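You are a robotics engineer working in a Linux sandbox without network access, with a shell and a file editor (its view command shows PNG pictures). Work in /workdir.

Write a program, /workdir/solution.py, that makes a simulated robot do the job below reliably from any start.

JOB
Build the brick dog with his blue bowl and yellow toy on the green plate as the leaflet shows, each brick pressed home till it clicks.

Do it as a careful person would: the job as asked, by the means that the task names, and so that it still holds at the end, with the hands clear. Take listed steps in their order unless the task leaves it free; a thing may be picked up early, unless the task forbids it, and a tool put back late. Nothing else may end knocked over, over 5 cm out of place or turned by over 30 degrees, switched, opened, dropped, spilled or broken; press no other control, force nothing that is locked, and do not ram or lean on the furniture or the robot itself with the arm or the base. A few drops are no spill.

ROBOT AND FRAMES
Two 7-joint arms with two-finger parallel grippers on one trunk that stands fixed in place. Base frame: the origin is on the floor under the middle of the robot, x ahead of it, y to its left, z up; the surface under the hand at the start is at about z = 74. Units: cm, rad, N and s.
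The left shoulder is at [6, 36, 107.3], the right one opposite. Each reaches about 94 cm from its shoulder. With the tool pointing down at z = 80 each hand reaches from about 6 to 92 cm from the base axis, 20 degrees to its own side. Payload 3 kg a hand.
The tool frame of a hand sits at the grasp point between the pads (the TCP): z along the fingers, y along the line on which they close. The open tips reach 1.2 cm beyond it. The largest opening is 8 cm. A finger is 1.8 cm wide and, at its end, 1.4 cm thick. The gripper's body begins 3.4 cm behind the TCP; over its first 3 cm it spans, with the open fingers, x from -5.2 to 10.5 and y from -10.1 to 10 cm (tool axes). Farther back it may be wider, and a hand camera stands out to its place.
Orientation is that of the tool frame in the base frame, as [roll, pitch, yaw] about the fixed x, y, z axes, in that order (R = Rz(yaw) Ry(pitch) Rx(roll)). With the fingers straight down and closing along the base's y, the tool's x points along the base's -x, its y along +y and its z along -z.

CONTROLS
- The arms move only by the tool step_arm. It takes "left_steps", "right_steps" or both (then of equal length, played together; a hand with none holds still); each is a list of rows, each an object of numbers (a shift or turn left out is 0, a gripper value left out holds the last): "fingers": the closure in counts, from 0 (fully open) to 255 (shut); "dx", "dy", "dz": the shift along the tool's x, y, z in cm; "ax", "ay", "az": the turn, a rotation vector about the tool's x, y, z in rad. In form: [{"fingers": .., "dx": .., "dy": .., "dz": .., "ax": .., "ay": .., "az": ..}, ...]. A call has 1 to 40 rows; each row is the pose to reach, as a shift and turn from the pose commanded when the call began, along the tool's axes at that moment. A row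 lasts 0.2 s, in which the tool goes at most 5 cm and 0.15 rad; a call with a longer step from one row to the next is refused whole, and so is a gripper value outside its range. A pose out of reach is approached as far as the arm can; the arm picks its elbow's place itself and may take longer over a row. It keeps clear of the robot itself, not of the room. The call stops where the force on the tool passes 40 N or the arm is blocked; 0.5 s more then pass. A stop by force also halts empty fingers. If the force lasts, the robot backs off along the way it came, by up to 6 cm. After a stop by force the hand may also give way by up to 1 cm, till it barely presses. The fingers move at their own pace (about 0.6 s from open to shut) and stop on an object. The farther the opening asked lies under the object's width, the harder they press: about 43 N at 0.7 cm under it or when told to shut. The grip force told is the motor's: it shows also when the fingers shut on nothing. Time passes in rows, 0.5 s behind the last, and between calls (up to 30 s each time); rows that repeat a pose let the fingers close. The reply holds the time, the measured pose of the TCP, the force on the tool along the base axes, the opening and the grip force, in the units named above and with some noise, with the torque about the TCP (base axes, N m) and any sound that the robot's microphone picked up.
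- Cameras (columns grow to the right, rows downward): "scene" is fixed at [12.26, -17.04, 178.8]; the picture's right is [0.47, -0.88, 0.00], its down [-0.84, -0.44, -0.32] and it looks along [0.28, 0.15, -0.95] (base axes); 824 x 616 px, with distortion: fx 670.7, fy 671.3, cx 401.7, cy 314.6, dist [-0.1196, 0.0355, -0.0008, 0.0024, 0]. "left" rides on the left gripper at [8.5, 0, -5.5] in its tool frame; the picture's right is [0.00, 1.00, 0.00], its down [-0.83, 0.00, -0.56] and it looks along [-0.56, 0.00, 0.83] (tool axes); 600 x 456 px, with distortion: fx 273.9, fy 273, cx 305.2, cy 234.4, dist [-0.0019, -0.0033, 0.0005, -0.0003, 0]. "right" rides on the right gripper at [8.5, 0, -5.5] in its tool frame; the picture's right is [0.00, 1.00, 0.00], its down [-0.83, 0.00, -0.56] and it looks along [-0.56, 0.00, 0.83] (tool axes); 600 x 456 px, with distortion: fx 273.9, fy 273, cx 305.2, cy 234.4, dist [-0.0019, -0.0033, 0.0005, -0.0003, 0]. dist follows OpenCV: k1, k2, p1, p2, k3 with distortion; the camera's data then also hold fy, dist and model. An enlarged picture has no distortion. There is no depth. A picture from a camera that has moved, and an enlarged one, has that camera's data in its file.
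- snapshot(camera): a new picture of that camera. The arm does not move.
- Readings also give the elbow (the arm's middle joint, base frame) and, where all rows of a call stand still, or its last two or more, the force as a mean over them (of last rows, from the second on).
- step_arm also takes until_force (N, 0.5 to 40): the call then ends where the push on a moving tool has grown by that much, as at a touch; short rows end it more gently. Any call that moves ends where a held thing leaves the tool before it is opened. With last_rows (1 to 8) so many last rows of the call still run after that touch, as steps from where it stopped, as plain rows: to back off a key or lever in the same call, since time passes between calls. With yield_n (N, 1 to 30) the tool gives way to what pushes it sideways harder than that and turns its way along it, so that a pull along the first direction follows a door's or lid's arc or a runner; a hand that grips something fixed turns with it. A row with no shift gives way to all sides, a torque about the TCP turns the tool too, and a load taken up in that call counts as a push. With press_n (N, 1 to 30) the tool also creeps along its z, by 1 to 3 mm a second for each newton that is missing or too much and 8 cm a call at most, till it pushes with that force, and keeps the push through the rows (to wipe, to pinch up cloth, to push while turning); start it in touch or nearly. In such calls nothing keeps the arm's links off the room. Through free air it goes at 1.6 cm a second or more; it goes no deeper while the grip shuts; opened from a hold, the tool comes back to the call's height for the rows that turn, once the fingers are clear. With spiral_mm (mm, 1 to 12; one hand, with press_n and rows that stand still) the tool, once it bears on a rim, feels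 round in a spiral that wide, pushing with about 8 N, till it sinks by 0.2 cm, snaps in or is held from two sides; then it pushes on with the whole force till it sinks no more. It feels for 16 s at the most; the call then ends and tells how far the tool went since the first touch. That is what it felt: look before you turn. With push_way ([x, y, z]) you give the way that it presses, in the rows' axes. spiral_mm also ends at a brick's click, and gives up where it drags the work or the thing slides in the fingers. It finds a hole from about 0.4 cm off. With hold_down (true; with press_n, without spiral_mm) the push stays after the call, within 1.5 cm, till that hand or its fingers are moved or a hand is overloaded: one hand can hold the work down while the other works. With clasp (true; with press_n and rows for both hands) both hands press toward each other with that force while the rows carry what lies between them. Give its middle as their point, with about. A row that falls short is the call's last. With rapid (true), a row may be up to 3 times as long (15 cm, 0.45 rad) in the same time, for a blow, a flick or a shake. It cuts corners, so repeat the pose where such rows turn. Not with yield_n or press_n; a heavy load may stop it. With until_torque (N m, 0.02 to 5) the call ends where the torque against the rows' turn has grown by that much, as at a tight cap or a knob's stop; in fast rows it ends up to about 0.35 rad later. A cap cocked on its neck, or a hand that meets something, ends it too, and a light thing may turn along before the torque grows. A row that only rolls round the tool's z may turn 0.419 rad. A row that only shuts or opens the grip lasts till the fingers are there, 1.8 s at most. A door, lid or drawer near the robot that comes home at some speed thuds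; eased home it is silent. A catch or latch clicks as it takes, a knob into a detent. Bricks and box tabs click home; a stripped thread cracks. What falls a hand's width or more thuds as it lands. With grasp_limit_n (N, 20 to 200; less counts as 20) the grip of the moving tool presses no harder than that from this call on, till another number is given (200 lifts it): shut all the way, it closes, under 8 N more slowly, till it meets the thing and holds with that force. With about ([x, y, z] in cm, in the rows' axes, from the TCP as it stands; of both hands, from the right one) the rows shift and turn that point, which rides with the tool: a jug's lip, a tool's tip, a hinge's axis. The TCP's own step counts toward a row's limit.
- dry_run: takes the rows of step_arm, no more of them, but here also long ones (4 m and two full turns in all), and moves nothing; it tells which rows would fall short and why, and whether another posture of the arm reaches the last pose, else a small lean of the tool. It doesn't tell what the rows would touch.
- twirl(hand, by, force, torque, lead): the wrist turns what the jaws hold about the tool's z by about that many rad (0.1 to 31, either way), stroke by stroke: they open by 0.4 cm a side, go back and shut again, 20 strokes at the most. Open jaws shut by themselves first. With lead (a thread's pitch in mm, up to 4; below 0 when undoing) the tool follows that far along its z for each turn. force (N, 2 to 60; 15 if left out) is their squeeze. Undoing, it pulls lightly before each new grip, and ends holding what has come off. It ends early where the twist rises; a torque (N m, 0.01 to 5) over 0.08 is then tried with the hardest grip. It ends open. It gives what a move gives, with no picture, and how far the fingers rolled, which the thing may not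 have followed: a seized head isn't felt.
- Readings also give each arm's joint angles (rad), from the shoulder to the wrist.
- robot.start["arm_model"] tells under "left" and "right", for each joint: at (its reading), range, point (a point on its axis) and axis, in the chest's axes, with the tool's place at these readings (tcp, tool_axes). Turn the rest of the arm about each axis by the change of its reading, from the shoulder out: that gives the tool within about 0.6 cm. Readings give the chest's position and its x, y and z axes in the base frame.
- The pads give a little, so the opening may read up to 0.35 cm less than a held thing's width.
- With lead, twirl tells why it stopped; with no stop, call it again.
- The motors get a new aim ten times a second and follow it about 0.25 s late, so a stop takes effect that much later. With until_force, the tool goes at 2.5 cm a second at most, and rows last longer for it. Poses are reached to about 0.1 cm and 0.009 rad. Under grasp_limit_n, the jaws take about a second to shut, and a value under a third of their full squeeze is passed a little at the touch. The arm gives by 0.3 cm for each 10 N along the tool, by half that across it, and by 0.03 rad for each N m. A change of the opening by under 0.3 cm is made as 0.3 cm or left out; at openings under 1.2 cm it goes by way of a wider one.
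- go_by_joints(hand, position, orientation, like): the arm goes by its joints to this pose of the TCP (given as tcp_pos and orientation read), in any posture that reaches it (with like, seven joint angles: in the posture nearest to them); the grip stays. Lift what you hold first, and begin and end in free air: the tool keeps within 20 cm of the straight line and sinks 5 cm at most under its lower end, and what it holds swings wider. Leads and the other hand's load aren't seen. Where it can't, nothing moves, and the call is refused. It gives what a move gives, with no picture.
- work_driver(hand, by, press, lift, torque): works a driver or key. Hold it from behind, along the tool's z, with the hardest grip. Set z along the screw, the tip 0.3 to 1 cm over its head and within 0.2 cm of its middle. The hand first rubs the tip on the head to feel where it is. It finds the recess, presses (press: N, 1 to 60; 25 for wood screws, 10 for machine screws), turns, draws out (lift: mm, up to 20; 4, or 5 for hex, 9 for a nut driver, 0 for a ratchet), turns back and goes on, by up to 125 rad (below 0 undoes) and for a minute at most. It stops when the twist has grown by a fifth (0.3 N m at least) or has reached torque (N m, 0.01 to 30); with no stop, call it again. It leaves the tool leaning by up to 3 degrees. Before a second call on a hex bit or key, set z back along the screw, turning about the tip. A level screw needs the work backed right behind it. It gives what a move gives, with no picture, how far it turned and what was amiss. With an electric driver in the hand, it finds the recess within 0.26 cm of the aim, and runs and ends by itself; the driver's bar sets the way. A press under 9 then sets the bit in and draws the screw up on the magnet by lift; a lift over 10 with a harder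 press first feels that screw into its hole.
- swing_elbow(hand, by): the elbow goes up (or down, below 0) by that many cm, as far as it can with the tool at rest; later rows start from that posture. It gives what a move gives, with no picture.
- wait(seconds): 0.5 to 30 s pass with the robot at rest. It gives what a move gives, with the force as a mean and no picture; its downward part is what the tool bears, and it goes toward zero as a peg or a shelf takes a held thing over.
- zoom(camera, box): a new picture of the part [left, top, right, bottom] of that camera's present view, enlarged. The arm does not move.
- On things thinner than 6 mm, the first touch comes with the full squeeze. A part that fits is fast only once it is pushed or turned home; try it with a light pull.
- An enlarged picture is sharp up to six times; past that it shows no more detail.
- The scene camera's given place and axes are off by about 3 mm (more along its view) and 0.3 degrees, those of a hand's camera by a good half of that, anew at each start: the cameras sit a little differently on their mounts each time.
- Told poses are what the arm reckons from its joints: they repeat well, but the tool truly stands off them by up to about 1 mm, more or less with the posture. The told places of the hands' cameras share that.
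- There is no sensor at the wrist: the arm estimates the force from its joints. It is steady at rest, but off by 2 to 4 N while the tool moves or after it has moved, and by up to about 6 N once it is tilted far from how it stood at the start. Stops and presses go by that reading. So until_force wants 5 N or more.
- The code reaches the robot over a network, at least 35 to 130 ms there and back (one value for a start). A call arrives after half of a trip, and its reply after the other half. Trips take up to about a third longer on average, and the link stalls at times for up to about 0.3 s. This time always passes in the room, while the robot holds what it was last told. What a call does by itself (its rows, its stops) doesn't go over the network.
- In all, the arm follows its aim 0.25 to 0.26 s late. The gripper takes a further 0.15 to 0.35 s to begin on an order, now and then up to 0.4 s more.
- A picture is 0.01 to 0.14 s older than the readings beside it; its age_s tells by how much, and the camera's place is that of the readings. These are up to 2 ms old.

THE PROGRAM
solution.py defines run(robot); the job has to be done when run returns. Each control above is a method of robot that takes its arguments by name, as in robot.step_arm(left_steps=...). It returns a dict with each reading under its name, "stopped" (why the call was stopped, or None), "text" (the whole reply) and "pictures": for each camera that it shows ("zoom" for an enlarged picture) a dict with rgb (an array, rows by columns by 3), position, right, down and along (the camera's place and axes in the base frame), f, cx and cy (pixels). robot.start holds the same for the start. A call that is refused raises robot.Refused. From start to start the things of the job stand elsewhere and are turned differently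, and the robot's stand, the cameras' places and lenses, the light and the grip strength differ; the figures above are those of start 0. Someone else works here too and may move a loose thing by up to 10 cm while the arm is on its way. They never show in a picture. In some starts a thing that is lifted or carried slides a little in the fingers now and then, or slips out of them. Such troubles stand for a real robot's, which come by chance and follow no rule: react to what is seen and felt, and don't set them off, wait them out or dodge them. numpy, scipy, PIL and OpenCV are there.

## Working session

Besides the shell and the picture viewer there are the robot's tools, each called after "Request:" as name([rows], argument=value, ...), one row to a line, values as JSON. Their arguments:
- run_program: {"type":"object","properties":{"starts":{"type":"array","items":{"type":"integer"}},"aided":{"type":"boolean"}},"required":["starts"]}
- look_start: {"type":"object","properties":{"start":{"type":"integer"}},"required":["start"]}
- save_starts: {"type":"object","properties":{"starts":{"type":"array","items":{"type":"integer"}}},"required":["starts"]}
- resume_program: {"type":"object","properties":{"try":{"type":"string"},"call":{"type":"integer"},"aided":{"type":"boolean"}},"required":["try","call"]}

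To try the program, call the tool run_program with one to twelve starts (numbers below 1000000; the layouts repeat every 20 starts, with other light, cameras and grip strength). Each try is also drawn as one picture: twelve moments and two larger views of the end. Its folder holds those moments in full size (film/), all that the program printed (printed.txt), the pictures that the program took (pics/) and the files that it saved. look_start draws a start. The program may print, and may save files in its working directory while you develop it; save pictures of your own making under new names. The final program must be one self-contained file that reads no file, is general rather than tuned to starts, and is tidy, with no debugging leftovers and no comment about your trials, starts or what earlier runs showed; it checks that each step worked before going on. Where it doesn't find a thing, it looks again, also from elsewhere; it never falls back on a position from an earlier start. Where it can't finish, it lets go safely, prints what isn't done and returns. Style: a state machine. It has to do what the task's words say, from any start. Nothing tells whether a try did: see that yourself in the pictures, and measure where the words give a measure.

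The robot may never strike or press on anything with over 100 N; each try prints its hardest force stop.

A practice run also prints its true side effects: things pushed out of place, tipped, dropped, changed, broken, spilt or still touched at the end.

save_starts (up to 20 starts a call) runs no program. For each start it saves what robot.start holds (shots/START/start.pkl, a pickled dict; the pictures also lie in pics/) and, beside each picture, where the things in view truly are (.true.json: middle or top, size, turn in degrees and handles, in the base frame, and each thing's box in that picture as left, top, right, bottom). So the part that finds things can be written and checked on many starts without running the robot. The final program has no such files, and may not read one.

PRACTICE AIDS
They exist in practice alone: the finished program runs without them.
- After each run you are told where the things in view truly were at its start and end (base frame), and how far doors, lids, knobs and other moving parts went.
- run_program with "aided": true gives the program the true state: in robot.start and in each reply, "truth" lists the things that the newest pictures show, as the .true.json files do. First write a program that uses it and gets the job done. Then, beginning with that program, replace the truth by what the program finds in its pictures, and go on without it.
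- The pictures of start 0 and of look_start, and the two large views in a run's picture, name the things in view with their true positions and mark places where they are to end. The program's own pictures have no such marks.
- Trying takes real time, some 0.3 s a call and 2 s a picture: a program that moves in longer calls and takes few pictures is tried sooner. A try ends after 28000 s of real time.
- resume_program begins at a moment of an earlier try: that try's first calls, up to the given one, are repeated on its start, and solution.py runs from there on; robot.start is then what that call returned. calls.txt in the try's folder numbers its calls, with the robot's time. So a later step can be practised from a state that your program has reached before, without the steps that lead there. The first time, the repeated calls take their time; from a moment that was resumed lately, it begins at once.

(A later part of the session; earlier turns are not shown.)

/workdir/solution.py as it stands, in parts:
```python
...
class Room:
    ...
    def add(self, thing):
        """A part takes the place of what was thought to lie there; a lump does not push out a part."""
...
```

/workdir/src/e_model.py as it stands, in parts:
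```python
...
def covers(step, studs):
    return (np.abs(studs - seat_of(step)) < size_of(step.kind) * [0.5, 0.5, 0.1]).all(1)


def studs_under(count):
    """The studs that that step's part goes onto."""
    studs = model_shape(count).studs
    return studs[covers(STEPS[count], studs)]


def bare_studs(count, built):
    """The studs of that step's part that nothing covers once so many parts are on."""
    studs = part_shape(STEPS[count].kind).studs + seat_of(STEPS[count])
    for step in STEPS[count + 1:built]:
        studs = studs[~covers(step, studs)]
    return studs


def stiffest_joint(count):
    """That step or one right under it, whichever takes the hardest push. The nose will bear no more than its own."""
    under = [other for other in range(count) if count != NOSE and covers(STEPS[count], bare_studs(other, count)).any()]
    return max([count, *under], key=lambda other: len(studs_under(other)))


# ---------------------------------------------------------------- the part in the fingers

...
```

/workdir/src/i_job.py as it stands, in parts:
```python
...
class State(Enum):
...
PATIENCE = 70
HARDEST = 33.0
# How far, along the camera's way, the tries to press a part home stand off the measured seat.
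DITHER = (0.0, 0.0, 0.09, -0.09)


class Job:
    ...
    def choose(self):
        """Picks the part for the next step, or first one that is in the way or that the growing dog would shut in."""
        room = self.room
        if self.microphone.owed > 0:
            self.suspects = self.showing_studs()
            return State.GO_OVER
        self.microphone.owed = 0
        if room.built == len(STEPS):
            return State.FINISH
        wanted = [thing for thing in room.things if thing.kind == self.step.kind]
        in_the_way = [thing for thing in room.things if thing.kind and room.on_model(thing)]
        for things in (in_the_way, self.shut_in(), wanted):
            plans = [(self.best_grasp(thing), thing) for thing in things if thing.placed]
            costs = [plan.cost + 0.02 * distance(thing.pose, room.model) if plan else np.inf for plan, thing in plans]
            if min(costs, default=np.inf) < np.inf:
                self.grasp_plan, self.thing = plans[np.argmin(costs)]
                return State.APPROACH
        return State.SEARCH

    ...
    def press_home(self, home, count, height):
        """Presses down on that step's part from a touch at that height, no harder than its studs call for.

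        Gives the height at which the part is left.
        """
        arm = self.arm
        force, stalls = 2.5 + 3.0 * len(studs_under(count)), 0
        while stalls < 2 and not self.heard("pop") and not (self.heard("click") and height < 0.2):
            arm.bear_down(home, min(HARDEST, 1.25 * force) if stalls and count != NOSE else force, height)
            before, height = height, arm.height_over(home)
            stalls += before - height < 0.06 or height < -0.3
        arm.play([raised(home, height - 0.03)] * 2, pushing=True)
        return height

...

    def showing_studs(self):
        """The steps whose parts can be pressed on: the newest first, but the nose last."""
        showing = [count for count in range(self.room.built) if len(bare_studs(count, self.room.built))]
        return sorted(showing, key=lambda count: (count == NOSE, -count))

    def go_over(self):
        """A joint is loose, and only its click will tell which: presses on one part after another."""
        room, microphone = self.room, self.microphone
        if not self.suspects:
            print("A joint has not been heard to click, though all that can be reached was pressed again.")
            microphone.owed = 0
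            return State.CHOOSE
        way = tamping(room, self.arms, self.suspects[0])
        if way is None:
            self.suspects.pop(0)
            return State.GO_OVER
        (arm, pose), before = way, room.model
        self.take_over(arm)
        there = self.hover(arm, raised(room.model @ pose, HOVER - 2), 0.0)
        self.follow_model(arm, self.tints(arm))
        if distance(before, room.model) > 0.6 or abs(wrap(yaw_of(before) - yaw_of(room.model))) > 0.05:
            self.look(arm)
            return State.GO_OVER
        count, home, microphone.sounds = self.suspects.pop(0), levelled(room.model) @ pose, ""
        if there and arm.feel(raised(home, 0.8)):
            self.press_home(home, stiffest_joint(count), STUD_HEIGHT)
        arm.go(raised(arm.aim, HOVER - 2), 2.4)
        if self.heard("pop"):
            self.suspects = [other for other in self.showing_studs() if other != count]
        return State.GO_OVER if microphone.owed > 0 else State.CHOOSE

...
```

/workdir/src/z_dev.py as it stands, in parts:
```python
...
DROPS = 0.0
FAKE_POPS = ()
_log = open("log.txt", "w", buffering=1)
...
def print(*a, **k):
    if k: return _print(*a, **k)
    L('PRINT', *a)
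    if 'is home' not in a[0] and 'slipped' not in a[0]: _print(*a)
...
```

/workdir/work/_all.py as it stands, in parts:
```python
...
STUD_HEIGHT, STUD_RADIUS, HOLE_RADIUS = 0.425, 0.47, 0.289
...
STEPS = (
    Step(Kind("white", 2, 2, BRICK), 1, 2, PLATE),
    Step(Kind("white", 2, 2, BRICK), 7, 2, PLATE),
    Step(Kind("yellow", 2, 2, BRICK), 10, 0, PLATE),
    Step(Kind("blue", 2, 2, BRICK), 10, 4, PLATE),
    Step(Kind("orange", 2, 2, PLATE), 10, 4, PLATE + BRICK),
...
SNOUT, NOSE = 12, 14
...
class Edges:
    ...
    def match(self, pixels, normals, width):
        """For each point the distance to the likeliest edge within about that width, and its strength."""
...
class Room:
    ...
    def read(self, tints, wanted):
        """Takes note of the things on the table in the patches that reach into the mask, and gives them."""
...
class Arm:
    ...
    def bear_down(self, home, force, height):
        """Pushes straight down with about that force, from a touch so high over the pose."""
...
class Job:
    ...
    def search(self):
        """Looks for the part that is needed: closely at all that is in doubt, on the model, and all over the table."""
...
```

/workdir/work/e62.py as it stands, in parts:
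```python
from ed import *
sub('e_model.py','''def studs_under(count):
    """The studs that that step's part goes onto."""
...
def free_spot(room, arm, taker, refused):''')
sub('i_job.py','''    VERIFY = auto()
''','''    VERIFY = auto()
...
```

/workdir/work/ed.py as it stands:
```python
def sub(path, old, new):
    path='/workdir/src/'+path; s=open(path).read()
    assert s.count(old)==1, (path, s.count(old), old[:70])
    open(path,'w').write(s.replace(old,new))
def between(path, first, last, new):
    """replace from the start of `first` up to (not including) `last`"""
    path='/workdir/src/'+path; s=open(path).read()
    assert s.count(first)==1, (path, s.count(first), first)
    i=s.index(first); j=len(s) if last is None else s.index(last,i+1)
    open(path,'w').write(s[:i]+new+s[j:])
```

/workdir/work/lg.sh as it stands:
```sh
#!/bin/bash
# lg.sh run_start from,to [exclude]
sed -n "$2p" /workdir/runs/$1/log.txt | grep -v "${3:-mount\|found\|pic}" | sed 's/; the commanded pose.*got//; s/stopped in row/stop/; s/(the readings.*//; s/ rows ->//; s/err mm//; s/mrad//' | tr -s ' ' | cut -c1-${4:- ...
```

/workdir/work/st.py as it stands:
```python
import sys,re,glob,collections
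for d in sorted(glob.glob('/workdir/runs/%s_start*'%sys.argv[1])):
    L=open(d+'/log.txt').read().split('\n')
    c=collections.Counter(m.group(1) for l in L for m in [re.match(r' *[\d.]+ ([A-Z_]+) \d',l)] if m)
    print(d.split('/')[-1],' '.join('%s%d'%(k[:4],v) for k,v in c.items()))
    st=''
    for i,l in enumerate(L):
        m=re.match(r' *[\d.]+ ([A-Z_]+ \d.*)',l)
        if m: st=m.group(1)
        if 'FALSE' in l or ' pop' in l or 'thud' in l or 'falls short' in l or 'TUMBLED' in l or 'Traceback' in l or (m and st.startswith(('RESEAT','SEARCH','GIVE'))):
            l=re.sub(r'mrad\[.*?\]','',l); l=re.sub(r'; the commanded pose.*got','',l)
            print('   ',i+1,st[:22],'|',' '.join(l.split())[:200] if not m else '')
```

```bash
cd /workdir && cat > work/e63.py <<'E'
from ed import *
between('e_model.py','def stiffest_joint(count):','# ---------------------------------------------------------------- the part in the fingers','''def bearers(count):
    """The steps whose parts take a push on that step's part right under it. The nose overhangs, so it has none."""
    return [other for other in range(count) if count != NOSE and covers(STEPS[count], bare_studs(other, count)).any()]


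def topmost(built):
    """The steps whose parts have to be pressed on to press all joints: the newest first, but the nose last."""
    borne = {other for count in range(built) for other in bearers(count)}
    return sorted(set(range(built)) - borne, key=lambda count: (count == NOSE, -count))


''')
between('i_job.py','    def showing_studs(self):','    def go_over(self):','')
sub('i_job.py','self.suspects = self.showing_studs()\n            return State.GO_OVER','self.suspects = topmost(room.built)\n            return State.GO_OVER')
sub('i_job.py','''            self.press_home(home, stiffest_joint(count), STUD_HEIGHT)
''','''            self.press_home(home, max(count, *bearers(count), key=lambda step: len(studs_under(step))), STUD_HEIGHT)
'''.replace('max(count, *bearers(count), key','max([count, *bearers(count)], key'))
sub('i_job.py','''            self.suspects = [other for other in self.showing_studs() if other != count]
''','''            self.tries["popped", count] += 1
            self.suspects = [other for other in topmost(room.built) if not self.tries["popped", other]]
''')
sub('i_job.py','''        force, stalls = 2.5 + 3.0 * len(studs_under(count)), 0
''','''        force, stalls = 2.5 + 3.0 * len(studs_under(count)), 0
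        first, then = (force, force if count == NOSE else 1.25 * force) if arm.load else (BARE * force, force)
''')
sub('i_job.py','''            arm.bear_down(home, min(HARDEST, 1.25 * force) if stalls and count != NOSE else force, height)
''','''            arm.bear_down(home, min(HARDEST, then) if stalls else first, height)
''')
sub('i_job.py','''HARDEST = 33.0
''','''HARDEST = 33.0
# Bare fingertips give less than a held part does, so a push with them begins at this share of the usual one.
BARE = 0.8
''')
E
cd work && python e63.py && cd .. && ./build.sh && awk 'length>120{print FILENAME": "FNR}' src/[a-y]*.py; grep -n "def press_home" -A16 src/i_job.py; grep -n "def go_over" -A28 src/i_job.py; python - <<'E'
import sys; sys.path.insert(0,'/workdir/work')
from dv import *
for b in range(1,18): print(b, topmost(b))
E
```

```text
2525 solution.py
596:    def press_home(self, home, count, height):
597-        """Presses down on that step's part from a touch at that height, no harder than its studs call for.
598-
599-        Gives the height at which the part is left.
600-        """
601-        arm = self.arm
602-        force, stalls = 2.5 + 3.0 * len(studs_under(count)), 0
603-        first, then = (force, force if count == NOSE else 1.25 * force) if arm.load else (BARE * force, force)
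604-        while stalls < 2 and not self.heard("pop") and not (self.heard("click") and height < 0.2):
605-            arm.bear_down(home, min(HARDEST, then) if stalls else first, height)
606-            before, height = height, arm.height_over(home)
607-            stalls += before - height < 0.06 or height < -0.3
608-        arm.play([raised(home, height - 0.03)] * 2, pushing=True)
609-        return height
610-
611-    def release(self, clicked):
612-        """Leaves the part on its seat. Unless it has clicked and nothing has popped, it is to be pressed on again."""
677:    def go_over(self):
678-        """A joint is loose, and only its click will tell which: presses on one part after another."""
679-        room, microphone = self.room, self.microphone
680-        if not self.suspects:
681-            print("A joint has not been heard to click, though all that can be reached was pressed again.")
682-            microphone.owed = 0
683-            return State.CHOOSE
684-        way = tamping(room, self.arms, self.suspects[0])
685-        if way is None:
686-            self.suspects.pop(0)
687-            return State.GO_OVER
688-        (arm, pose), before = way, room.model
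689-        self.take_over(arm)
690-        there = self.hover(arm, raised(room.model @ pose, HOVER - 2), 0.0)
691-        self.follow_model(arm, self.tints(arm))
692-        if distance(before, room.model) > 0.6 or abs(wrap(yaw_of(before) - yaw_of(room.model))) > 0.05:
693-            self.look(arm)
694-            return State.GO_OVER
695-        count, home, microphone.sounds = self.suspects.pop(0), levelled(room.model) @ pose, ""
696-        if there and arm.feel(raised(home, 0.8)):
697-            self.press_home(home, max([count, *bearers(count)], key=lambda step: len(studs_under(step))), STUD_HEIGHT)
698-        arm.go(raised(arm.aim, HOVER - 2), 2.4)
699-        if self.heard("pop"):
700-            self.tries["popped", count] += 1
701-            self.suspects = [other for other in topmost(room.built) if not self.tries["popped", other]]
702-        return State.GO_OVER if microphone.owed > 0 else State.CHOOSE
703-
704-    def finish(self):
705-        self.take_over(None)
1 [0]
2 [1, 0]
3 [2, 1, 0]
4 [3, 2, 1, 0]
5 [4, 2, 1, 0]
6 [5, 4, 2]
7 [6, 4, 2]
8 [7, 6, 4, 2]
9 [8, 7, 6, 4, 2]
10 [9, 8, 7, 4, 2]
11 [10, 9, 7, 4, 2]
12 [11, 10, 9, 7, 4, 2]
13 [12, 11, 9, 7, 4, 2]
14 [13, 12, 9, 7, 4, 2]
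15 [13, 12, 9, 7, 4, 2, 14]
16 [15, 13, 9, 7, 4, 2, 14]
17 [16, 13, 9, 7, 4, 2, 14]
```

```bash
cd /workdir && work/lg.sh 040_start87 88,112 "mount\|found\|pic" 150; sed -i 's/^FAKE_POPS = ()/FAKE_POPS = (8, 15, 17)/' solution.py && grep -n "^FAKE_POPS" solution.py
```

```text
 76.8 CHOOSE 0 white 2x2 brick
 76.8 plan right white 2x2 brick cost 0.1 ready True cpu 0.1
 76.8 APPROACH 0 white 2x2 brick
 76.8 UNWIND right [0.017, -0.723, -0.497, 2.635, -0.347, 1.185, -0.237]
 82.5 r 14 [ 47.12 -18.8 82.86] h76 [0.8 0.4 0.4] [-6 0 0] F [-1.3, -0.6, 2.7] o 4.81 j-0.3/0.2/-1.1 
 82.5 + white 2x2 brick [46.98 -18.65 73.99 y76.4] 0.97 
 82.5 GRASP 0 white 2x2 brick
 84.6 r 3 [ 46.98 -18.65 78.86] h76 [0.3 0.5 0. ] [-6 -2 3] F [0.0, -1.0, -0.1] o 4.81 j-0.3/0.3/-1.2 
 86.3 r 7 [ 46.98 -18.65 75.86] h76 [ 0.3 -0.4 -13. ] [-4 0 3] F [-0.3, -1.1, 2.5] o 4.81 j-0.2/0.4/-1.2 stop 6 (right hand): the force on the tool ch
 87.1 r 1 [ 47.01 -18.69 77.16] h76 [-0.1 0. -0.1] [-2 -2 0] F [-0.2, -1.0, 2.8] o 4.81 j-0.2/0.4/-1.2 
 88.3 r 3 [ 46.98 -18.65 81.86] h76 [-0.3 1.3 0. ] [4 0 3] F [-1.6, -0.4, 0.2] o 4.81 j-0.3/0.2/-1.1 
 88.3 APPROACH 0 white 2x2 brick
 89.7 r 4 [ 46.98 -18.65 82.86] h76 [0.3 0. 0.5] [4 0 3] F [-1.4, -0.2, 0.2] o 4.81 j-0.3/0.2/-1.1 
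 89.7 + white 2x2 brick [50.83 -22.01 73.98 y71.2] 0.96 
 89.7 model [57.13 -7.64 74.00 y5.9] mm[ 0.1 -0.3 0. ] [ 0 0 -2] sup 0.98
 89.7 fallen? white 2x2 brick None
 89.7 CHOOSE 0 white 2x2 brick
 89.7 plan right white 2x2 brick cost 0.0 ready True cpu 0.1
 89.7 APPROACH 0 white 2x2 brick
 92.2 r 3 [ 50.83 -22.01 82.86] h71 [-0. 0. -0.1] [ 2 2 -5] F [-0.9, -0.3, 0.1] o 4.81 j-0.4/0.2/-1.1 
2422:FAKE_POPS = (8, 15, 17)
```

Request:
run_program(starts=[84,86,87,90])

```text
start 84: the program ran to its end; ended at 850 s after 633 calls; force stops 0; side effects: none; picture: runs/041_start84/film.png
truly, at the start (base frame, cm): green base plate middle [55.9, 2.9, 74.5], turned 87.0 degrees; white two-by-two brick middle [64.6, -23.7, 75.2], turned 33.0 degrees; white two-by-two brick middle [45.4, -4.3, 75.2], turned 23.0 degrees; blue two-by-two brick middle [56.6, -17.8, 75.2], turned -37.0 degrees; yellow two-by-two brick middle [70.1, 2.1, 75.2], turned 134.0 degrees; brown two-by-eight building plate middle [48.5, -31.1, 74.5], turned 95.0 degrees; orange two-by-two building plate middle [37.3, 16.6, 74.5], turned 118.0 degrees; brown two-by-four brick middle [38.8, -26.6, 75.2], turned -16.0 degrees; white two-by-two brick middle [57.4, -45.9, 75.2], turned 1.0 degrees; brown two-by-two brick middle [60.7, 35.3, 75.2], turned -151.0 degrees; black two-by-two building plate middle [45.5, 10.8, 74.5], turned 67.0 degrees; red two-by-two building plate middle [55.3, -39.8, 74.5], turned -69.0 degrees; brown one-by-two brick middle [43.5, 34.6, 75.2], turned -25.0 degrees; beige two-by-three brick middle [52.0, 28.4, 75.2], turned 70.0 degrees; white one-by-two building plate middle [49.0, -13.2, 74.5], turned -10.0 degrees; black one-by-two building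 plate middle [46.0, 41.2, 74.5], turned 76.0 degrees
truly, at the end (base frame, cm): green base plate middle [56.6, 2.8, 74.5], turned 87.0 degrees; white two-by-two brick middle [56.8, 6.0, 75.8], turned 87.0 degrees; white two-by-two brick middle [56.3, -3.6, 75.8], turned -3.0 degrees; blue two-by-two brick middle [53.8, 10.9, 75.8], turned -3.0 degrees; yellow two-by-two brick middle [60.2, 10.6, 75.8], turned 177.0 degrees; brown two-by-eight building plate middle [56.6, 1.2, 77.1], turned 87.0 degrees; orange two-by-two building plate middle [53.8, 10.9, 77.1], turned 87.0 degrees; brown two-by-four brick middle [56.4, -2.0, 78.4], turned 87.0 degrees; white two-by-two brick middle [56.6, 2.8, 78.4], turned -3.0 degrees; brown two-by-two brick middle [56.8, 6.0, 78.4], turned -93.0 degrees; black two-by-two building plate middle [56.5, -0.4, 79.7], turned -3.0 degrees; red two-by-two building plate middle [56.8, 6.0, 79.7], turned -3.0 degrees; brown one-by-two brick middle [56.3, -4.4, 80.3], turned -3.0 degrees; beige two-by-three brick middle [56.8, 6.8, 80.9], turned 87.0 degrees; white one-by-two building plate middle [56.3, -4.4, 81.6], turned -3.0 degrees; black one-by-two building plate middle [56.9, 8.4, 82.2], turned -3.0 degrees
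A joint has not been heard to click, though all that can be reached was pressed again.
A joint has not been heard to click, though all that can be reached was pressed again.
A joint has not been heard to click, though all that can be reached was pressed again.
The dog, his bowl and his toy are built.

start 86: the program ran to its end; ended at 1085 s after 748 calls; force stops 0; side effects: none; picture: runs/041_start86/film.png
truly, at the start (base frame, cm): green base plate middle [47.2, -16.0, 74.5], turned 162.0 degrees; white two-by-two brick middle [38.3, -44.8, 75.2], turned -4.0 degrees; white two-by-two brick middle [33.0, -19.6, 75.2], turned -100.0 degrees; blue two-by-two brick middle [46.5, -28.0, 75.2], turned 108.0 degrees; yellow two-by-two brick middle [63.6, -2.6, 75.2], turned 132.0 degrees; brown two-by-eight building plate middle [52.3, -34.9, 74.5], turned -162.0 degrees; orange two-by-two building plate middle [40.6, 30.6, 74.5], turned -64.0 degrees; brown two-by-four brick middle [33.5, -37.8, 75.2], turned -42.0 degrees; white two-by-two brick middle [39.9, -2.6, 75.2], turned 112.0 degrees; brown two-by-two brick middle [49.3, -3.5, 75.2], turned -161.0 degrees; black two-by-two building plate middle [39.9, 7.9, 74.5], turned -112.0 degrees; red two-by-two building plate middle [53.6, -49.5, 74.5], turned 21.0 degrees; brown one-by-two brick middle [44.3, 17.0, 75.2], turned -157.0 degrees; beige two-by-three brick middle [50.1, 3.4, 75.2], turned -18.0 degrees; white one-by-two building plate middle [55.0, -4.6, 74.5], turned 8.0 degrees; black one-by-two building plate middle [48.2, 10.4, 74.5], turned 96.0 degrees
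truly, at the end (base frame, cm): green base plate middle [47.5, -16.0, 74.5], turned 163.0 degrees; white two-by-two brick middle [47.5, -16.0, 78.4], turned 73.0 degrees; white two-by-two brick middle [41.4, -14.1, 75.8], turned 163.0 degrees; blue two-by-two brick middle [56.1, -15.3, 75.8], turned 163.0 degrees; yellow two-by-two brick middle [54.2, -21.4, 75.8], turned 73.0 degrees; brown two-by-eight building plate middle [46.0, -15.6, 77.1], turned 163.0 degrees; orange two-by-two building plate middle [56.1, -15.3, 77.1], turned -17.0 degrees; brown two-by-four brick middle [43.0, -14.6, 78.4], turned 163.0 degrees; white two-by-two brick middle [50.6, -17.0, 75.8], turned 163.0 degrees; brown two-by-two brick middle [50.6, -17.0, 78.4], turned 163.0 degrees; black two-by-two building plate middle [44.5, -15.1, 79.6], turned -107.0 degrees; red two-by-two building plate middle [50.6, -17.0, 79.7], turned 73.0 degrees; brown one-by-two brick middle [40.7, -13.9, 80.3], turned -107.0 degrees; beige two-by-three brick middle [51.4, -17.2, 80.9], turned -17.0 degrees; white one-by-two building plate middle [40.7, -13.9, 81.6], turned -107.0 degrees; black one-by-two building plate middle [52.9, -17.7, 82.2], turned -107.0 degrees
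A joint has not been heard to click, though all that can be reached was pressed again.
A joint has not been heard to click, though all that can be reached was pressed again.
A joint has not been heard to click, though all that can be reached was pressed again.
The dog, his bowl and his toy are built.

start 87: the program ran to its end; ended at 901 s after 635 calls; force stops 0; side effects: none; picture: runs/041_start87/film.png
truly, at the start (base frame, cm): green base plate middle [57.2, -7.6, 74.5], turned 6.0 degrees; white two-by-two brick middle [59.5, -28.7, 75.2], turned -163.0 degrees; white two-by-two brick middle [53.9, -40.4, 75.2], turned 153.0 degrees; blue two-by-two brick middle [76.0, -29.0, 75.2], turned -78.0 degrees; yellow two-by-two brick middle [67.2, -22.7, 75.2], turned -5.0 degrees; brown two-by-eight building plate middle [61.3, -54.5, 74.5], turned 161.0 degrees; orange two-by-two building plate middle [68.6, -17.2, 74.5], turned -128.0 degrees; brown two-by-four brick middle [49.1, -34.3, 75.2], turned -165.0 degrees; white two-by-two brick middle [47.0, -18.7, 75.2], turned -14.0 degrees; brown two-by-two brick middle [53.5, 19.9, 75.2], turned 15.0 degrees; black two-by-two building plate middle [70.2, 24.7, 74.5], turned 11.0 degrees; red two-by-two building plate middle [44.2, -46.8, 74.5], turned -76.0 degrees; brown one-by-two brick middle [55.8, 30.9, 75.2], turned -165.0 degrees; beige two-by-three brick middle [66.6, 2.9, 75.2], turned 56.0 degrees; white one-by-two building plate middle [60.0, -17.1, 74.5], turned -175.0 degrees; black one-by-two building plate middle [43.9, 6.9, 74.5], turned 89.0 degrees
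truly, at the end (base frame, cm): green base plate middle [57.5, -7.6, 74.5], turned 5.0 degrees; white two-by-two brick middle [60.7, -7.3, 75.8], turned -85.0 degrees; white two-by-two brick middle [57.5, -7.6, 78.4], turned -175.0 degrees; blue two-by-two brick middle [65.2, -3.7, 75.8], turned 5.0 degrees; yellow two-by-two brick middle [65.7, -10.1, 75.8], turned -85.0 degrees; brown two-by-eight building plate middle [55.9, -7.8, 77.1], turned -175.0 degrees; orange two-by-two building plate middle [65.2, -3.7, 77.1], turned -85.0 degrees; brown two-by-four brick middle [52.7, -8.1, 78.4], turned 5.0 degrees; white two-by-two brick middle [51.1, -8.2, 75.8], turned 95.0 degrees; brown two-by-two brick middle [60.7, -7.3, 82.9], turned -85.0 degrees; black two-by-two building plate middle [54.3, -7.9, 79.7], turned -85.0 degrees; red two-by-two building plate middle [60.7, -7.3, 79.7], turned -85.0 degrees; brown one-by-two brick middle [50.3, -8.3, 80.3], turned 95.0 degrees; beige two-by-three brick middle [61.5, -7.2, 80.9], turned 5.0 degrees; white one-by-two building plate middle [50.3, -8.3, 81.6], turned -85.0 degrees; black one-by-two building plate middle [63.1, -7.1, 82.2], turned -85.0 degrees
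A joint has not been heard to click, though all that can be reached was pressed again.
A joint has not been heard to click, though all that can be reached was pressed again.
A joint has not been heard to click, though all that can be reached was pressed again.
The dog, his bowl and his toy are built.

start 90: the program ran to its end; ended at 962 s after 731 calls; force stops 0; side effects: none; picture: runs/041_start90/film.png
truly, at the start (base frame, cm): green base plate middle [62.7, -16.9, 74.5], turned 87.0 degrees; white two-by-two brick middle [43.6, -23.8, 75.2], turned -50.0 degrees; white two-by-two brick middle [54.7, 5.9, 75.2], turned 123.0 degrees; blue two-by-two brick middle [36.8, -6.8, 75.2], turned 53.0 degrees; yellow two-by-two brick middle [35.3, -0.6, 75.2], turned 53.0 degrees; brown two-by-eight building plate middle [50.6, -28.7, 74.5], turned 92.0 degrees; orange two-by-two building plate middle [40.8, 48.1, 74.5], turned 48.0 degrees; brown two-by-four brick middle [46.8, 5.8, 75.2], turned -149.0 degrees; white two-by-two brick middle [46.6, -12.1, 75.2], turned 92.0 degrees; brown two-by-two brick middle [54.4, 33.4, 75.2], turned -146.0 degrees; black two-by-two building plate middle [44.9, 14.7, 74.5], turned 46.0 degrees; red two-by-two building plate middle [29.8, -9.9, 74.5], turned -16.0 degrees; brown one-by-two brick middle [61.3, 11.1, 75.2], turned 149.0 degrees; beige two-by-three brick middle [37.6, 18.0, 75.2], turned -2.0 degrees; white one-by-two building plate middle [41.3, -18.0, 74.5], turned 96.0 degrees; black one-by-two building plate middle [60.2, 22.7, 74.5], turned -72.0 degrees
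truly, at the end (base frame, cm): green base plate middle [63.7, -17.0, 74.5], turned 86.0 degrees; white two-by-two brick middle [63.5, -20.2, 75.8], turned -94.0 degrees; white two-by-two brick middle [63.7, -17.0, 78.4], turned 86.0 degrees; blue two-by-two brick middle [66.3, -25.3, 75.8], turned -94.0 degrees; yellow two-by-two brick middle [59.9, -24.8, 75.8], turned 86.0 degrees; brown two-by-eight building plate middle [63.9, -15.4, 77.1], turned 86.0 degrees; orange two-by-two building plate middle [66.3, -25.3, 77.1], turned -94.0 degrees; brown two-by-four brick middle [64.1, -12.3, 78.4], turned -94.0 degrees; white two-by-two brick middle [64.2, -10.7, 75.8], turned 86.0 degrees; brown two-by-two brick middle [63.5, -20.2, 78.4], turned -94.0 degrees; black two-by-two building plate middle [64.0, -13.8, 79.7], turned -4.0 degrees; red two-by-two building plate middle [63.5, -20.2, 79.7], turned -4.0 degrees; brown one-by-two brick middle [64.3, -9.9, 80.3], turned 176.0 degrees; beige two-by-three brick middle [63.4, -21.0, 80.9], turned -94.0 degrees; white one-by-two building plate middle [64.3, -9.9, 81.6], turned -4.0 degrees; black one-by-two building plate middle [63.3, -22.6, 82.2], turned -4.0 degrees
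A joint has not been heard to click, though all that can be reached was pressed again.
A joint has not been heard to click, though all that can be reached was pressed again.
A joint has not been heard to click, though all that can be reached was pressed again.
The dog, his bowl and his toy are built.
```

```bash
cd /workdir && cat > work/go.py <<'E'
import glob,re,sys
import numpy as np
for f in sorted(glob.glob('/workdir/runs/%s_start*/log.txt'%sys.argv[1])):
    state=''; n=0; fmax=0; lat=0; sus=None; clicks=pops=0
    lines=open(f).read().split('\n'); out=[]
    for i,l in enumerate(lines):
        m=re.match(r'\s*[\d.]+ ([A-Z_]+) (\d+) ',l)
        if m and m.group(1)!='PRINT':
            state=m.group(1)+' '+m.group(2); n+= m.group(1)=='GO_OVER'
        if 'suspects' in l: sus=l.split('suspects')[1]
        F=re.search(r'F \[(.*?)\]',l)
        if F: clicks+=l.count('click'); pops+=l.count('pop')
        if F and state.startswith('GO_OVER'):
            v=np.array(eval(F.group(1))); fmax=max(fmax,v[2]); lat=max(lat,np.hypot(*v[:2]))
            if 'click' in l or 'pop' in l or 'FALSE' in l or np.hypot(*v[:2])>8: out.append((i+1,state,sus,' '.join(l.split())[:150]))
        elif F and ('pop' in l or 'FALSE' in l): out.append((i+1,state,' '.join(l.split())[:150]))
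    print(f.split('/')[-2],'clicks',clicks,'pops',pops,'go-overs',n,'fmax',fmax,'lateral',round(lat,1))
    for o in out: print('   ',*o)
E
python work/go.py 041; python work/st.py 041 | cut -c1-200
```

```text
041_start84 clicks 17 pops 0 go-overs 21 fmax 29.7 lateral 6.4
041_start86 clicks 17 pops 0 go-overs 21 fmax 30.6 lateral 6.3
    1156 CARRY 15 889.8 l 13 rows -> [ 50.47 -16.88 89.6 ] h-16 err mm[ 1.9 82.8 49.8] mrad[ 5 -6 94] F [1.0, 2.9, 0.2] o 3.1 j-1.5/-1.7/1.1 FALSE
041_start87 clicks 17 pops 0 go-overs 21 fmax 30.6 lateral 5.2
041_start90 clicks 17 pops 0 go-overs 21 fmax 30.2 lateral 6.8
041_start84 SURV1 CALI1 TAKE1 CHOO22 APPR17 GRAS17 CARR17 ALIG17 PRES17 VERI17 PRIN17 SEAR1 GO_O21 FINI1
    187 SEARCH 2 yellow 2x2 br | 
041_start86 SURV1 CALI1 TAKE1 CHOO27 APPR24 GRAS22 CARR21 RECO4 SCAN3 ALIG18 PRES17 VERI17 PRIN17 SEAR1 GO_O21 RESE1 FIRM1 FINI1
    122 SCAN 0 white 2x2 brick | 104.7 + white 2x2 brick [39.33 -15.70 75.13 y58.3] 0.87 TUMBLED up[-0. 0. 1.]
    131 APPROACH 0 white 2x2 b | 109.8 + white 2x2 brick [39.26 -15.65 75.10 y58.5] 0.93 TUMBLED up[-0. -0.01 1. ]
    159 SCAN 0 white 2x2 brick | 131.0 + white 2x2 brick [40.88 -14.30 75.17 y60.1] 0.91 TUMBLED up[0. 0. 1.]
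    168 APPROACH 0 white 2x2 b | 136.0 + white 2x2 brick [40.88 -14.28 75.11 y60.2] 0.92 TUMBLED up[ 0. -0.01 1. ]
    253 SCAN 1 white 2x2 brick | 188.9 + white 2x2 brick [50.25 -16.96 75.09 y72.2] 0.86 TUMBLED up[ 0. -0.01 1. ]
    262 APPROACH 1 white 2x2 b | 193.8 + white 2x2 brick [50.24 -16.92 75.03 y72.5] 0.95 TUMBLED up[ 0. -0.02 1. ]
    309 SEARCH 2 yellow 2x2 br | 
    1156 CARRY 15 brown 2x2 bri | 889.8 l 13 rows -> [ 50.47 -16.88 89.6 ] h-16 err mm[ 1.9 82.8 49.8] F [1.0, 2.9, 0.2] o 3.1 j-1.5/-1.7/1.1 FALSE
    1186 RESEAT 15 brown 2x2 br | 
041_start87 SURV1 CALI1 TAKE1 CHOO21 APPR18 GRAS17 CARR17 ALIG17 PRES17 VERI17 PRIN17 GO_O21 FINI1
041_start90 SURV1 CALI1 TAKE1 CHOO29 APPR23 GRAS22 CARR22 ALIG17 PRES17 VERI17 PRIN17 SET_5 GO_O21 RECO1 SEAR2 FINI1
    691 SEARCH 10 red 2x2 plat | 
    700 SEARCH 10 red 2x2 plat | 
```

```bash
cd /workdir && cp -r src work/src_042 && ./build.sh final
grep -n -i "open(\|pickle\|truth\|aided\|import \|start0\|trial\|TODO\|debug\|imwrite\|imread" solution.py | cut -c1-120; awk 'length>120{print "long", FNR}' solution.py
python - <<'E'
import ast,re
src=open('/workdir/solution.py').read(); tree=ast.parse(src)
names=set()
for n in ast.walk(tree):
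    if isinstance(n,(ast.FunctionDef,ast.ClassDef)): names.add(n.name)
for n in tree.body:
    if isinstance(n,ast.Assign):
        for t in n.targets:
            for m in ast.walk(t):
                if isinstance(m,ast.Name): names.add(m.id)
print('used once:',[n for n in sorted(names) if len(re.findall(r'\b'+n+r'\b',src,re.I))<2])
E
diff -ru work/src_036 src -x z_dev.py | grep '^[+-]' | cut -c1-125
```

```text
2414 solution.py
5:from collections import Counter, namedtuple
6:from contextlib import suppress
7:from enum import Enum, auto
8:from functools import lru_cache
9:from itertools import product
11:import cv2
12:import numpy as np
13:from scipy.ndimage import distance_transform_edt
14:from scipy.spatial import KDTree
15:from scipy.spatial.transform import Rotation
used once: []
--- work/src_036/e_model.py	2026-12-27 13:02:58.348562639 +0000
+++ src/e_model.py	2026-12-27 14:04:19.024743693 +0000
+def covers(step, studs):
+    return (np.abs(studs - seat_of(step)) < size_of(step.kind) * [0.5, 0.5, 0.1]).all(1)
+
+
-    step, studs = STEPS[count], model_shape(count).studs
-    return studs[(np.abs(studs - seat_of(step)) < size_of(step.kind) * [0.5, 0.5, 0.1]).all(1)]
+    studs = model_shape(count).studs
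+    return studs[covers(STEPS[count], studs)]
+
+
+def bare_studs(count, built):
+    """The studs of that step's part that nothing covers once so many parts are on."""
+    studs = part_shape(STEPS[count].kind).studs + seat_of(STEPS[count])
+    for step in STEPS[count + 1:built]:
+        studs = studs[~covers(step, studs)]
+    return studs
+
+
+def bearers(count):
+    """The steps whose parts take a push on that step's part right under it. The nose overhangs, so it has none."""
+    return [other for other in range(count) if count != NOSE and covers(STEPS[count], bare_studs(other, count)).any()]
+
+
+def topmost(built):
+    """The steps whose parts have to be pressed on to press all joints: the newest first, but the nose last."""
+    borne = {other for count in range(built) for other in bearers(count)}
+    return sorted(set(range(built)) - borne, key=lambda count: (count == NOSE, -count))
--- work/src_036/g_arm.py	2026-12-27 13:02:58.348593559 +0000
+++ src/g_arm.py	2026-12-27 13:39:27.179290284 +0000
+class Microphone:
+    """What has been heard lately, and how many joints are owed a click: each pop is a joint that has come loose."""
+
+    def __init__(self):
+        self.sounds, self.owed = "", 0
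+
+    def note(self, reply):
+        heard = str(reply.get("heard") or "")
+        self.sounds += heard
+        self.owed += heard.count("pop") - heard.count("click")
+        return reply
+
+
-    def __init__(self, robot, side):
-        self.robot, self.side, self.shoulder = robot, side, SHOULDERS[side]
+    def __init__(self, robot, side, microphone):
+        self.robot, self.side, self.shoulder, self.note = robot, side, SHOULDERS[side], microphone.note
-        self.sounds, self.hindered = "", False
+        self.hindered = False
-            self.reply = self.robot.step_arm(**{f"{self.side}_steps": self._rows(part, opening)}, **options)
-            self.sounds += str(self.reply.get("heard") or "")
+            self.reply = self.note(self.robot.step_arm(**{f"{self.side}_steps": self._rows(part, opening)}, **options))
-            self.reply = self.robot.wait(seconds=1.0)
+            self.reply = self.note(self.robot.wait(seconds=1.0))
+        posture = list(self.robot.start[f"{self.side}_joint angles"])
-            self.reply = self.robot.go_by_joints(hand=self.side, position=goal[:3, 3].tolist(), orientation=orientation,
-                                                 like=list(self.robot.start[f"{self.side}_joint angles"]))
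+            self.reply = self.note(self.robot.go_by_joints(hand=self.side, position=goal[:3, 3].tolist(),
+                                                           orientation=orientation, like=posture))
--- work/src_036/h_plan.py	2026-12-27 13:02:58.348610699 +0000
+++ src/h_plan.py	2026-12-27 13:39:27.179377624 +0000
+def tamping(room, arms, count):
+    """The best way for shut fingertips to press on that step's part: an arm and a pose in the model's axes, or None."""
+    relief, points, found = Relief(room, room.model[:3, 3], room.built), hand_points(0.0), []
+    top = bare_studs(count, room.built).mean(0) + [0, 0, STUD_HEIGHT]
+    for quarter, lean, shift in product(range(4), (0, 0.2, -0.2, 0.35, -0.35), (0, 0.5, -0.5)):
+        tip = hand_pose(top + [shift, 0, 0.9 * abs(np.sin(lean))], quarter * np.pi / 2, lean)
+        pose = tip @ pose_of((0, 0, -FINGERTIP))
+        placed = apply(raised(room.model @ pose, 0.2), points)
+        if relief.crowding(placed) < np.inf:
+            cost = relief.crowding(placed[points[:, 2] < 0]) + 8 * abs(lean) + 2 * abs(shift)
+            found += [(cost + arm.strain(room.model @ pose), arm, pose) for arm in arms]
+    best = min((way for way in found if way[0] < np.inf), key=lambda way: way[0], default=None)
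+    return best and best[1:]
+
+
--- work/src_036/i_job.py	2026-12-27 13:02:58.348627029 +0000
+++ src/i_job.py	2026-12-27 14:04:19.025592793 +0000
+    GO_OVER = auto()
+# Bare fingertips give less than a held part does, so a push with them begins at this share of the usual one.
+BARE = 0.8
-        self.robot = robot
-        self.arms = [Arm(robot, side) for side in SHOULDERS]
+        self.robot, self.microphone = robot, Microphone()
+        self.arms = [Arm(robot, side, self.microphone) for side in SHOULDERS]
-        # The kind of part that has fallen, the tool poses that did not work out, and the steps to press on again.
-        self.lost, self.refused, self.loose = None, [], []
+        # The kind of part that has fallen, and the tool poses that did not work out.
+        self.lost, self.refused = None, []
+        # The steps whose parts are known to be loose, and those whose parts may be.
+        self.loose, self.suspects = [], []
+    def heard(self, sound):
+        return sound in self.microphone.sounds
+
+        if self.microphone.owed > 0:
+            self.suspects = topmost(room.built)
+            return State.GO_OVER
+        self.microphone.owed = 0
-        arm.sounds = ""
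+        self.microphone.sounds = ""
-        if "pop" in arm.sounds and self.room.built == NOSE:
+        if self.heard("pop") and self.room.built == NOSE:
-        if "click" in arm.sounds and height < 0.2:
+        if self.heard("click") and height < 0.2:
-        while stalls < 2 and "pop" not in arm.sounds and not ("click" in arm.sounds and height < 0.2):
-            arm.bear_down(home, min(HARDEST, 1.25 * force) if stalls and count != NOSE else force, height)
+        first, then = (force, force if count == NOSE else 1.25 * force) if arm.load else (BARE * force, force)
+        while stalls < 2 and not self.heard("pop") and not (self.heard("click") and height < 0.2):
+            arm.bear_down(home, min(HARDEST, then) if stalls else first, height)
-        if self.loose or not clicked or "pop" in self.arm.sounds:
+        if self.loose or not clicked or self.heard("pop"):
-        arm.sounds = ""
+        self.microphone.sounds = ""
-        if "pop" in arm.sounds and count == NOSE:
+        if self.heard("pop") and count == NOSE:
-        if count == room.built and height > 0.25 and "click" not in arm.sounds:
+        if count == room.built and height > 0.25 and not self.heard("click"):
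+        self.microphone.owed += 1
+    def go_over(self):
+        """A joint is loose, and only its click will tell which: presses on one part after another."""
+        room, microphone = self.room, self.microphone
+        if not self.suspects:
+            print("A joint has not been heard to click, though all that can be reached was pressed again.")
+            microphone.owed = 0
+            return State.CHOOSE
+        way = tamping(room, self.arms, self.suspects[0])
+        if way is None:
+            self.suspects.pop(0)
+            return State.GO_OVER
+        (arm, pose), before = way, room.model
+        self.take_over(arm)
+        there = self.hover(arm, raised(room.model @ pose, HOVER - 2), 0.0)
+        self.follow_model(arm, self.tints(arm))
+        if distance(before, room.model) > 0.6 or abs(wrap(yaw_of(before) - yaw_of(room.model))) > 0.05:
+            self.look(arm)
+            return State.GO_OVER
+        count, home, microphone.sounds = self.suspects.pop(0), levelled(room.model) @ pose, ""
+        if there and arm.feel(raised(home, 0.8)):
+            self.press_home(home, max([count, *bearers(count)], key=lambda step: len(studs_under(step))), STUD_HEIGHT)
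+        arm.go(raised(arm.aim, HOVER - 2), 2.4)
+        if self.heard("pop"):
+            self.tries["popped", count] += 1
+            self.suspects = [other for other in topmost(room.built) if not self.tries["popped", other]]
+        return State.GO_OVER if microphone.owed > 0 else State.CHOOSE
+
+        if self.microphone.owed > 0:
+            return State.CHOOSE
-        print(f"Not done, since {self.trouble}. Still to go on: "
-              + ", ".join(name_of(step.kind) for step in STEPS[self.room.built:]) + ".")
+        left = [name_of(step.kind) for step in STEPS[self.room.built:]] + ["a loose part"] * (self.microphone.owed > 0)
+        print(f"Not done, since {self.trouble}. Still to be pressed home: {', '.join(left) or 'nothing'}.")
```

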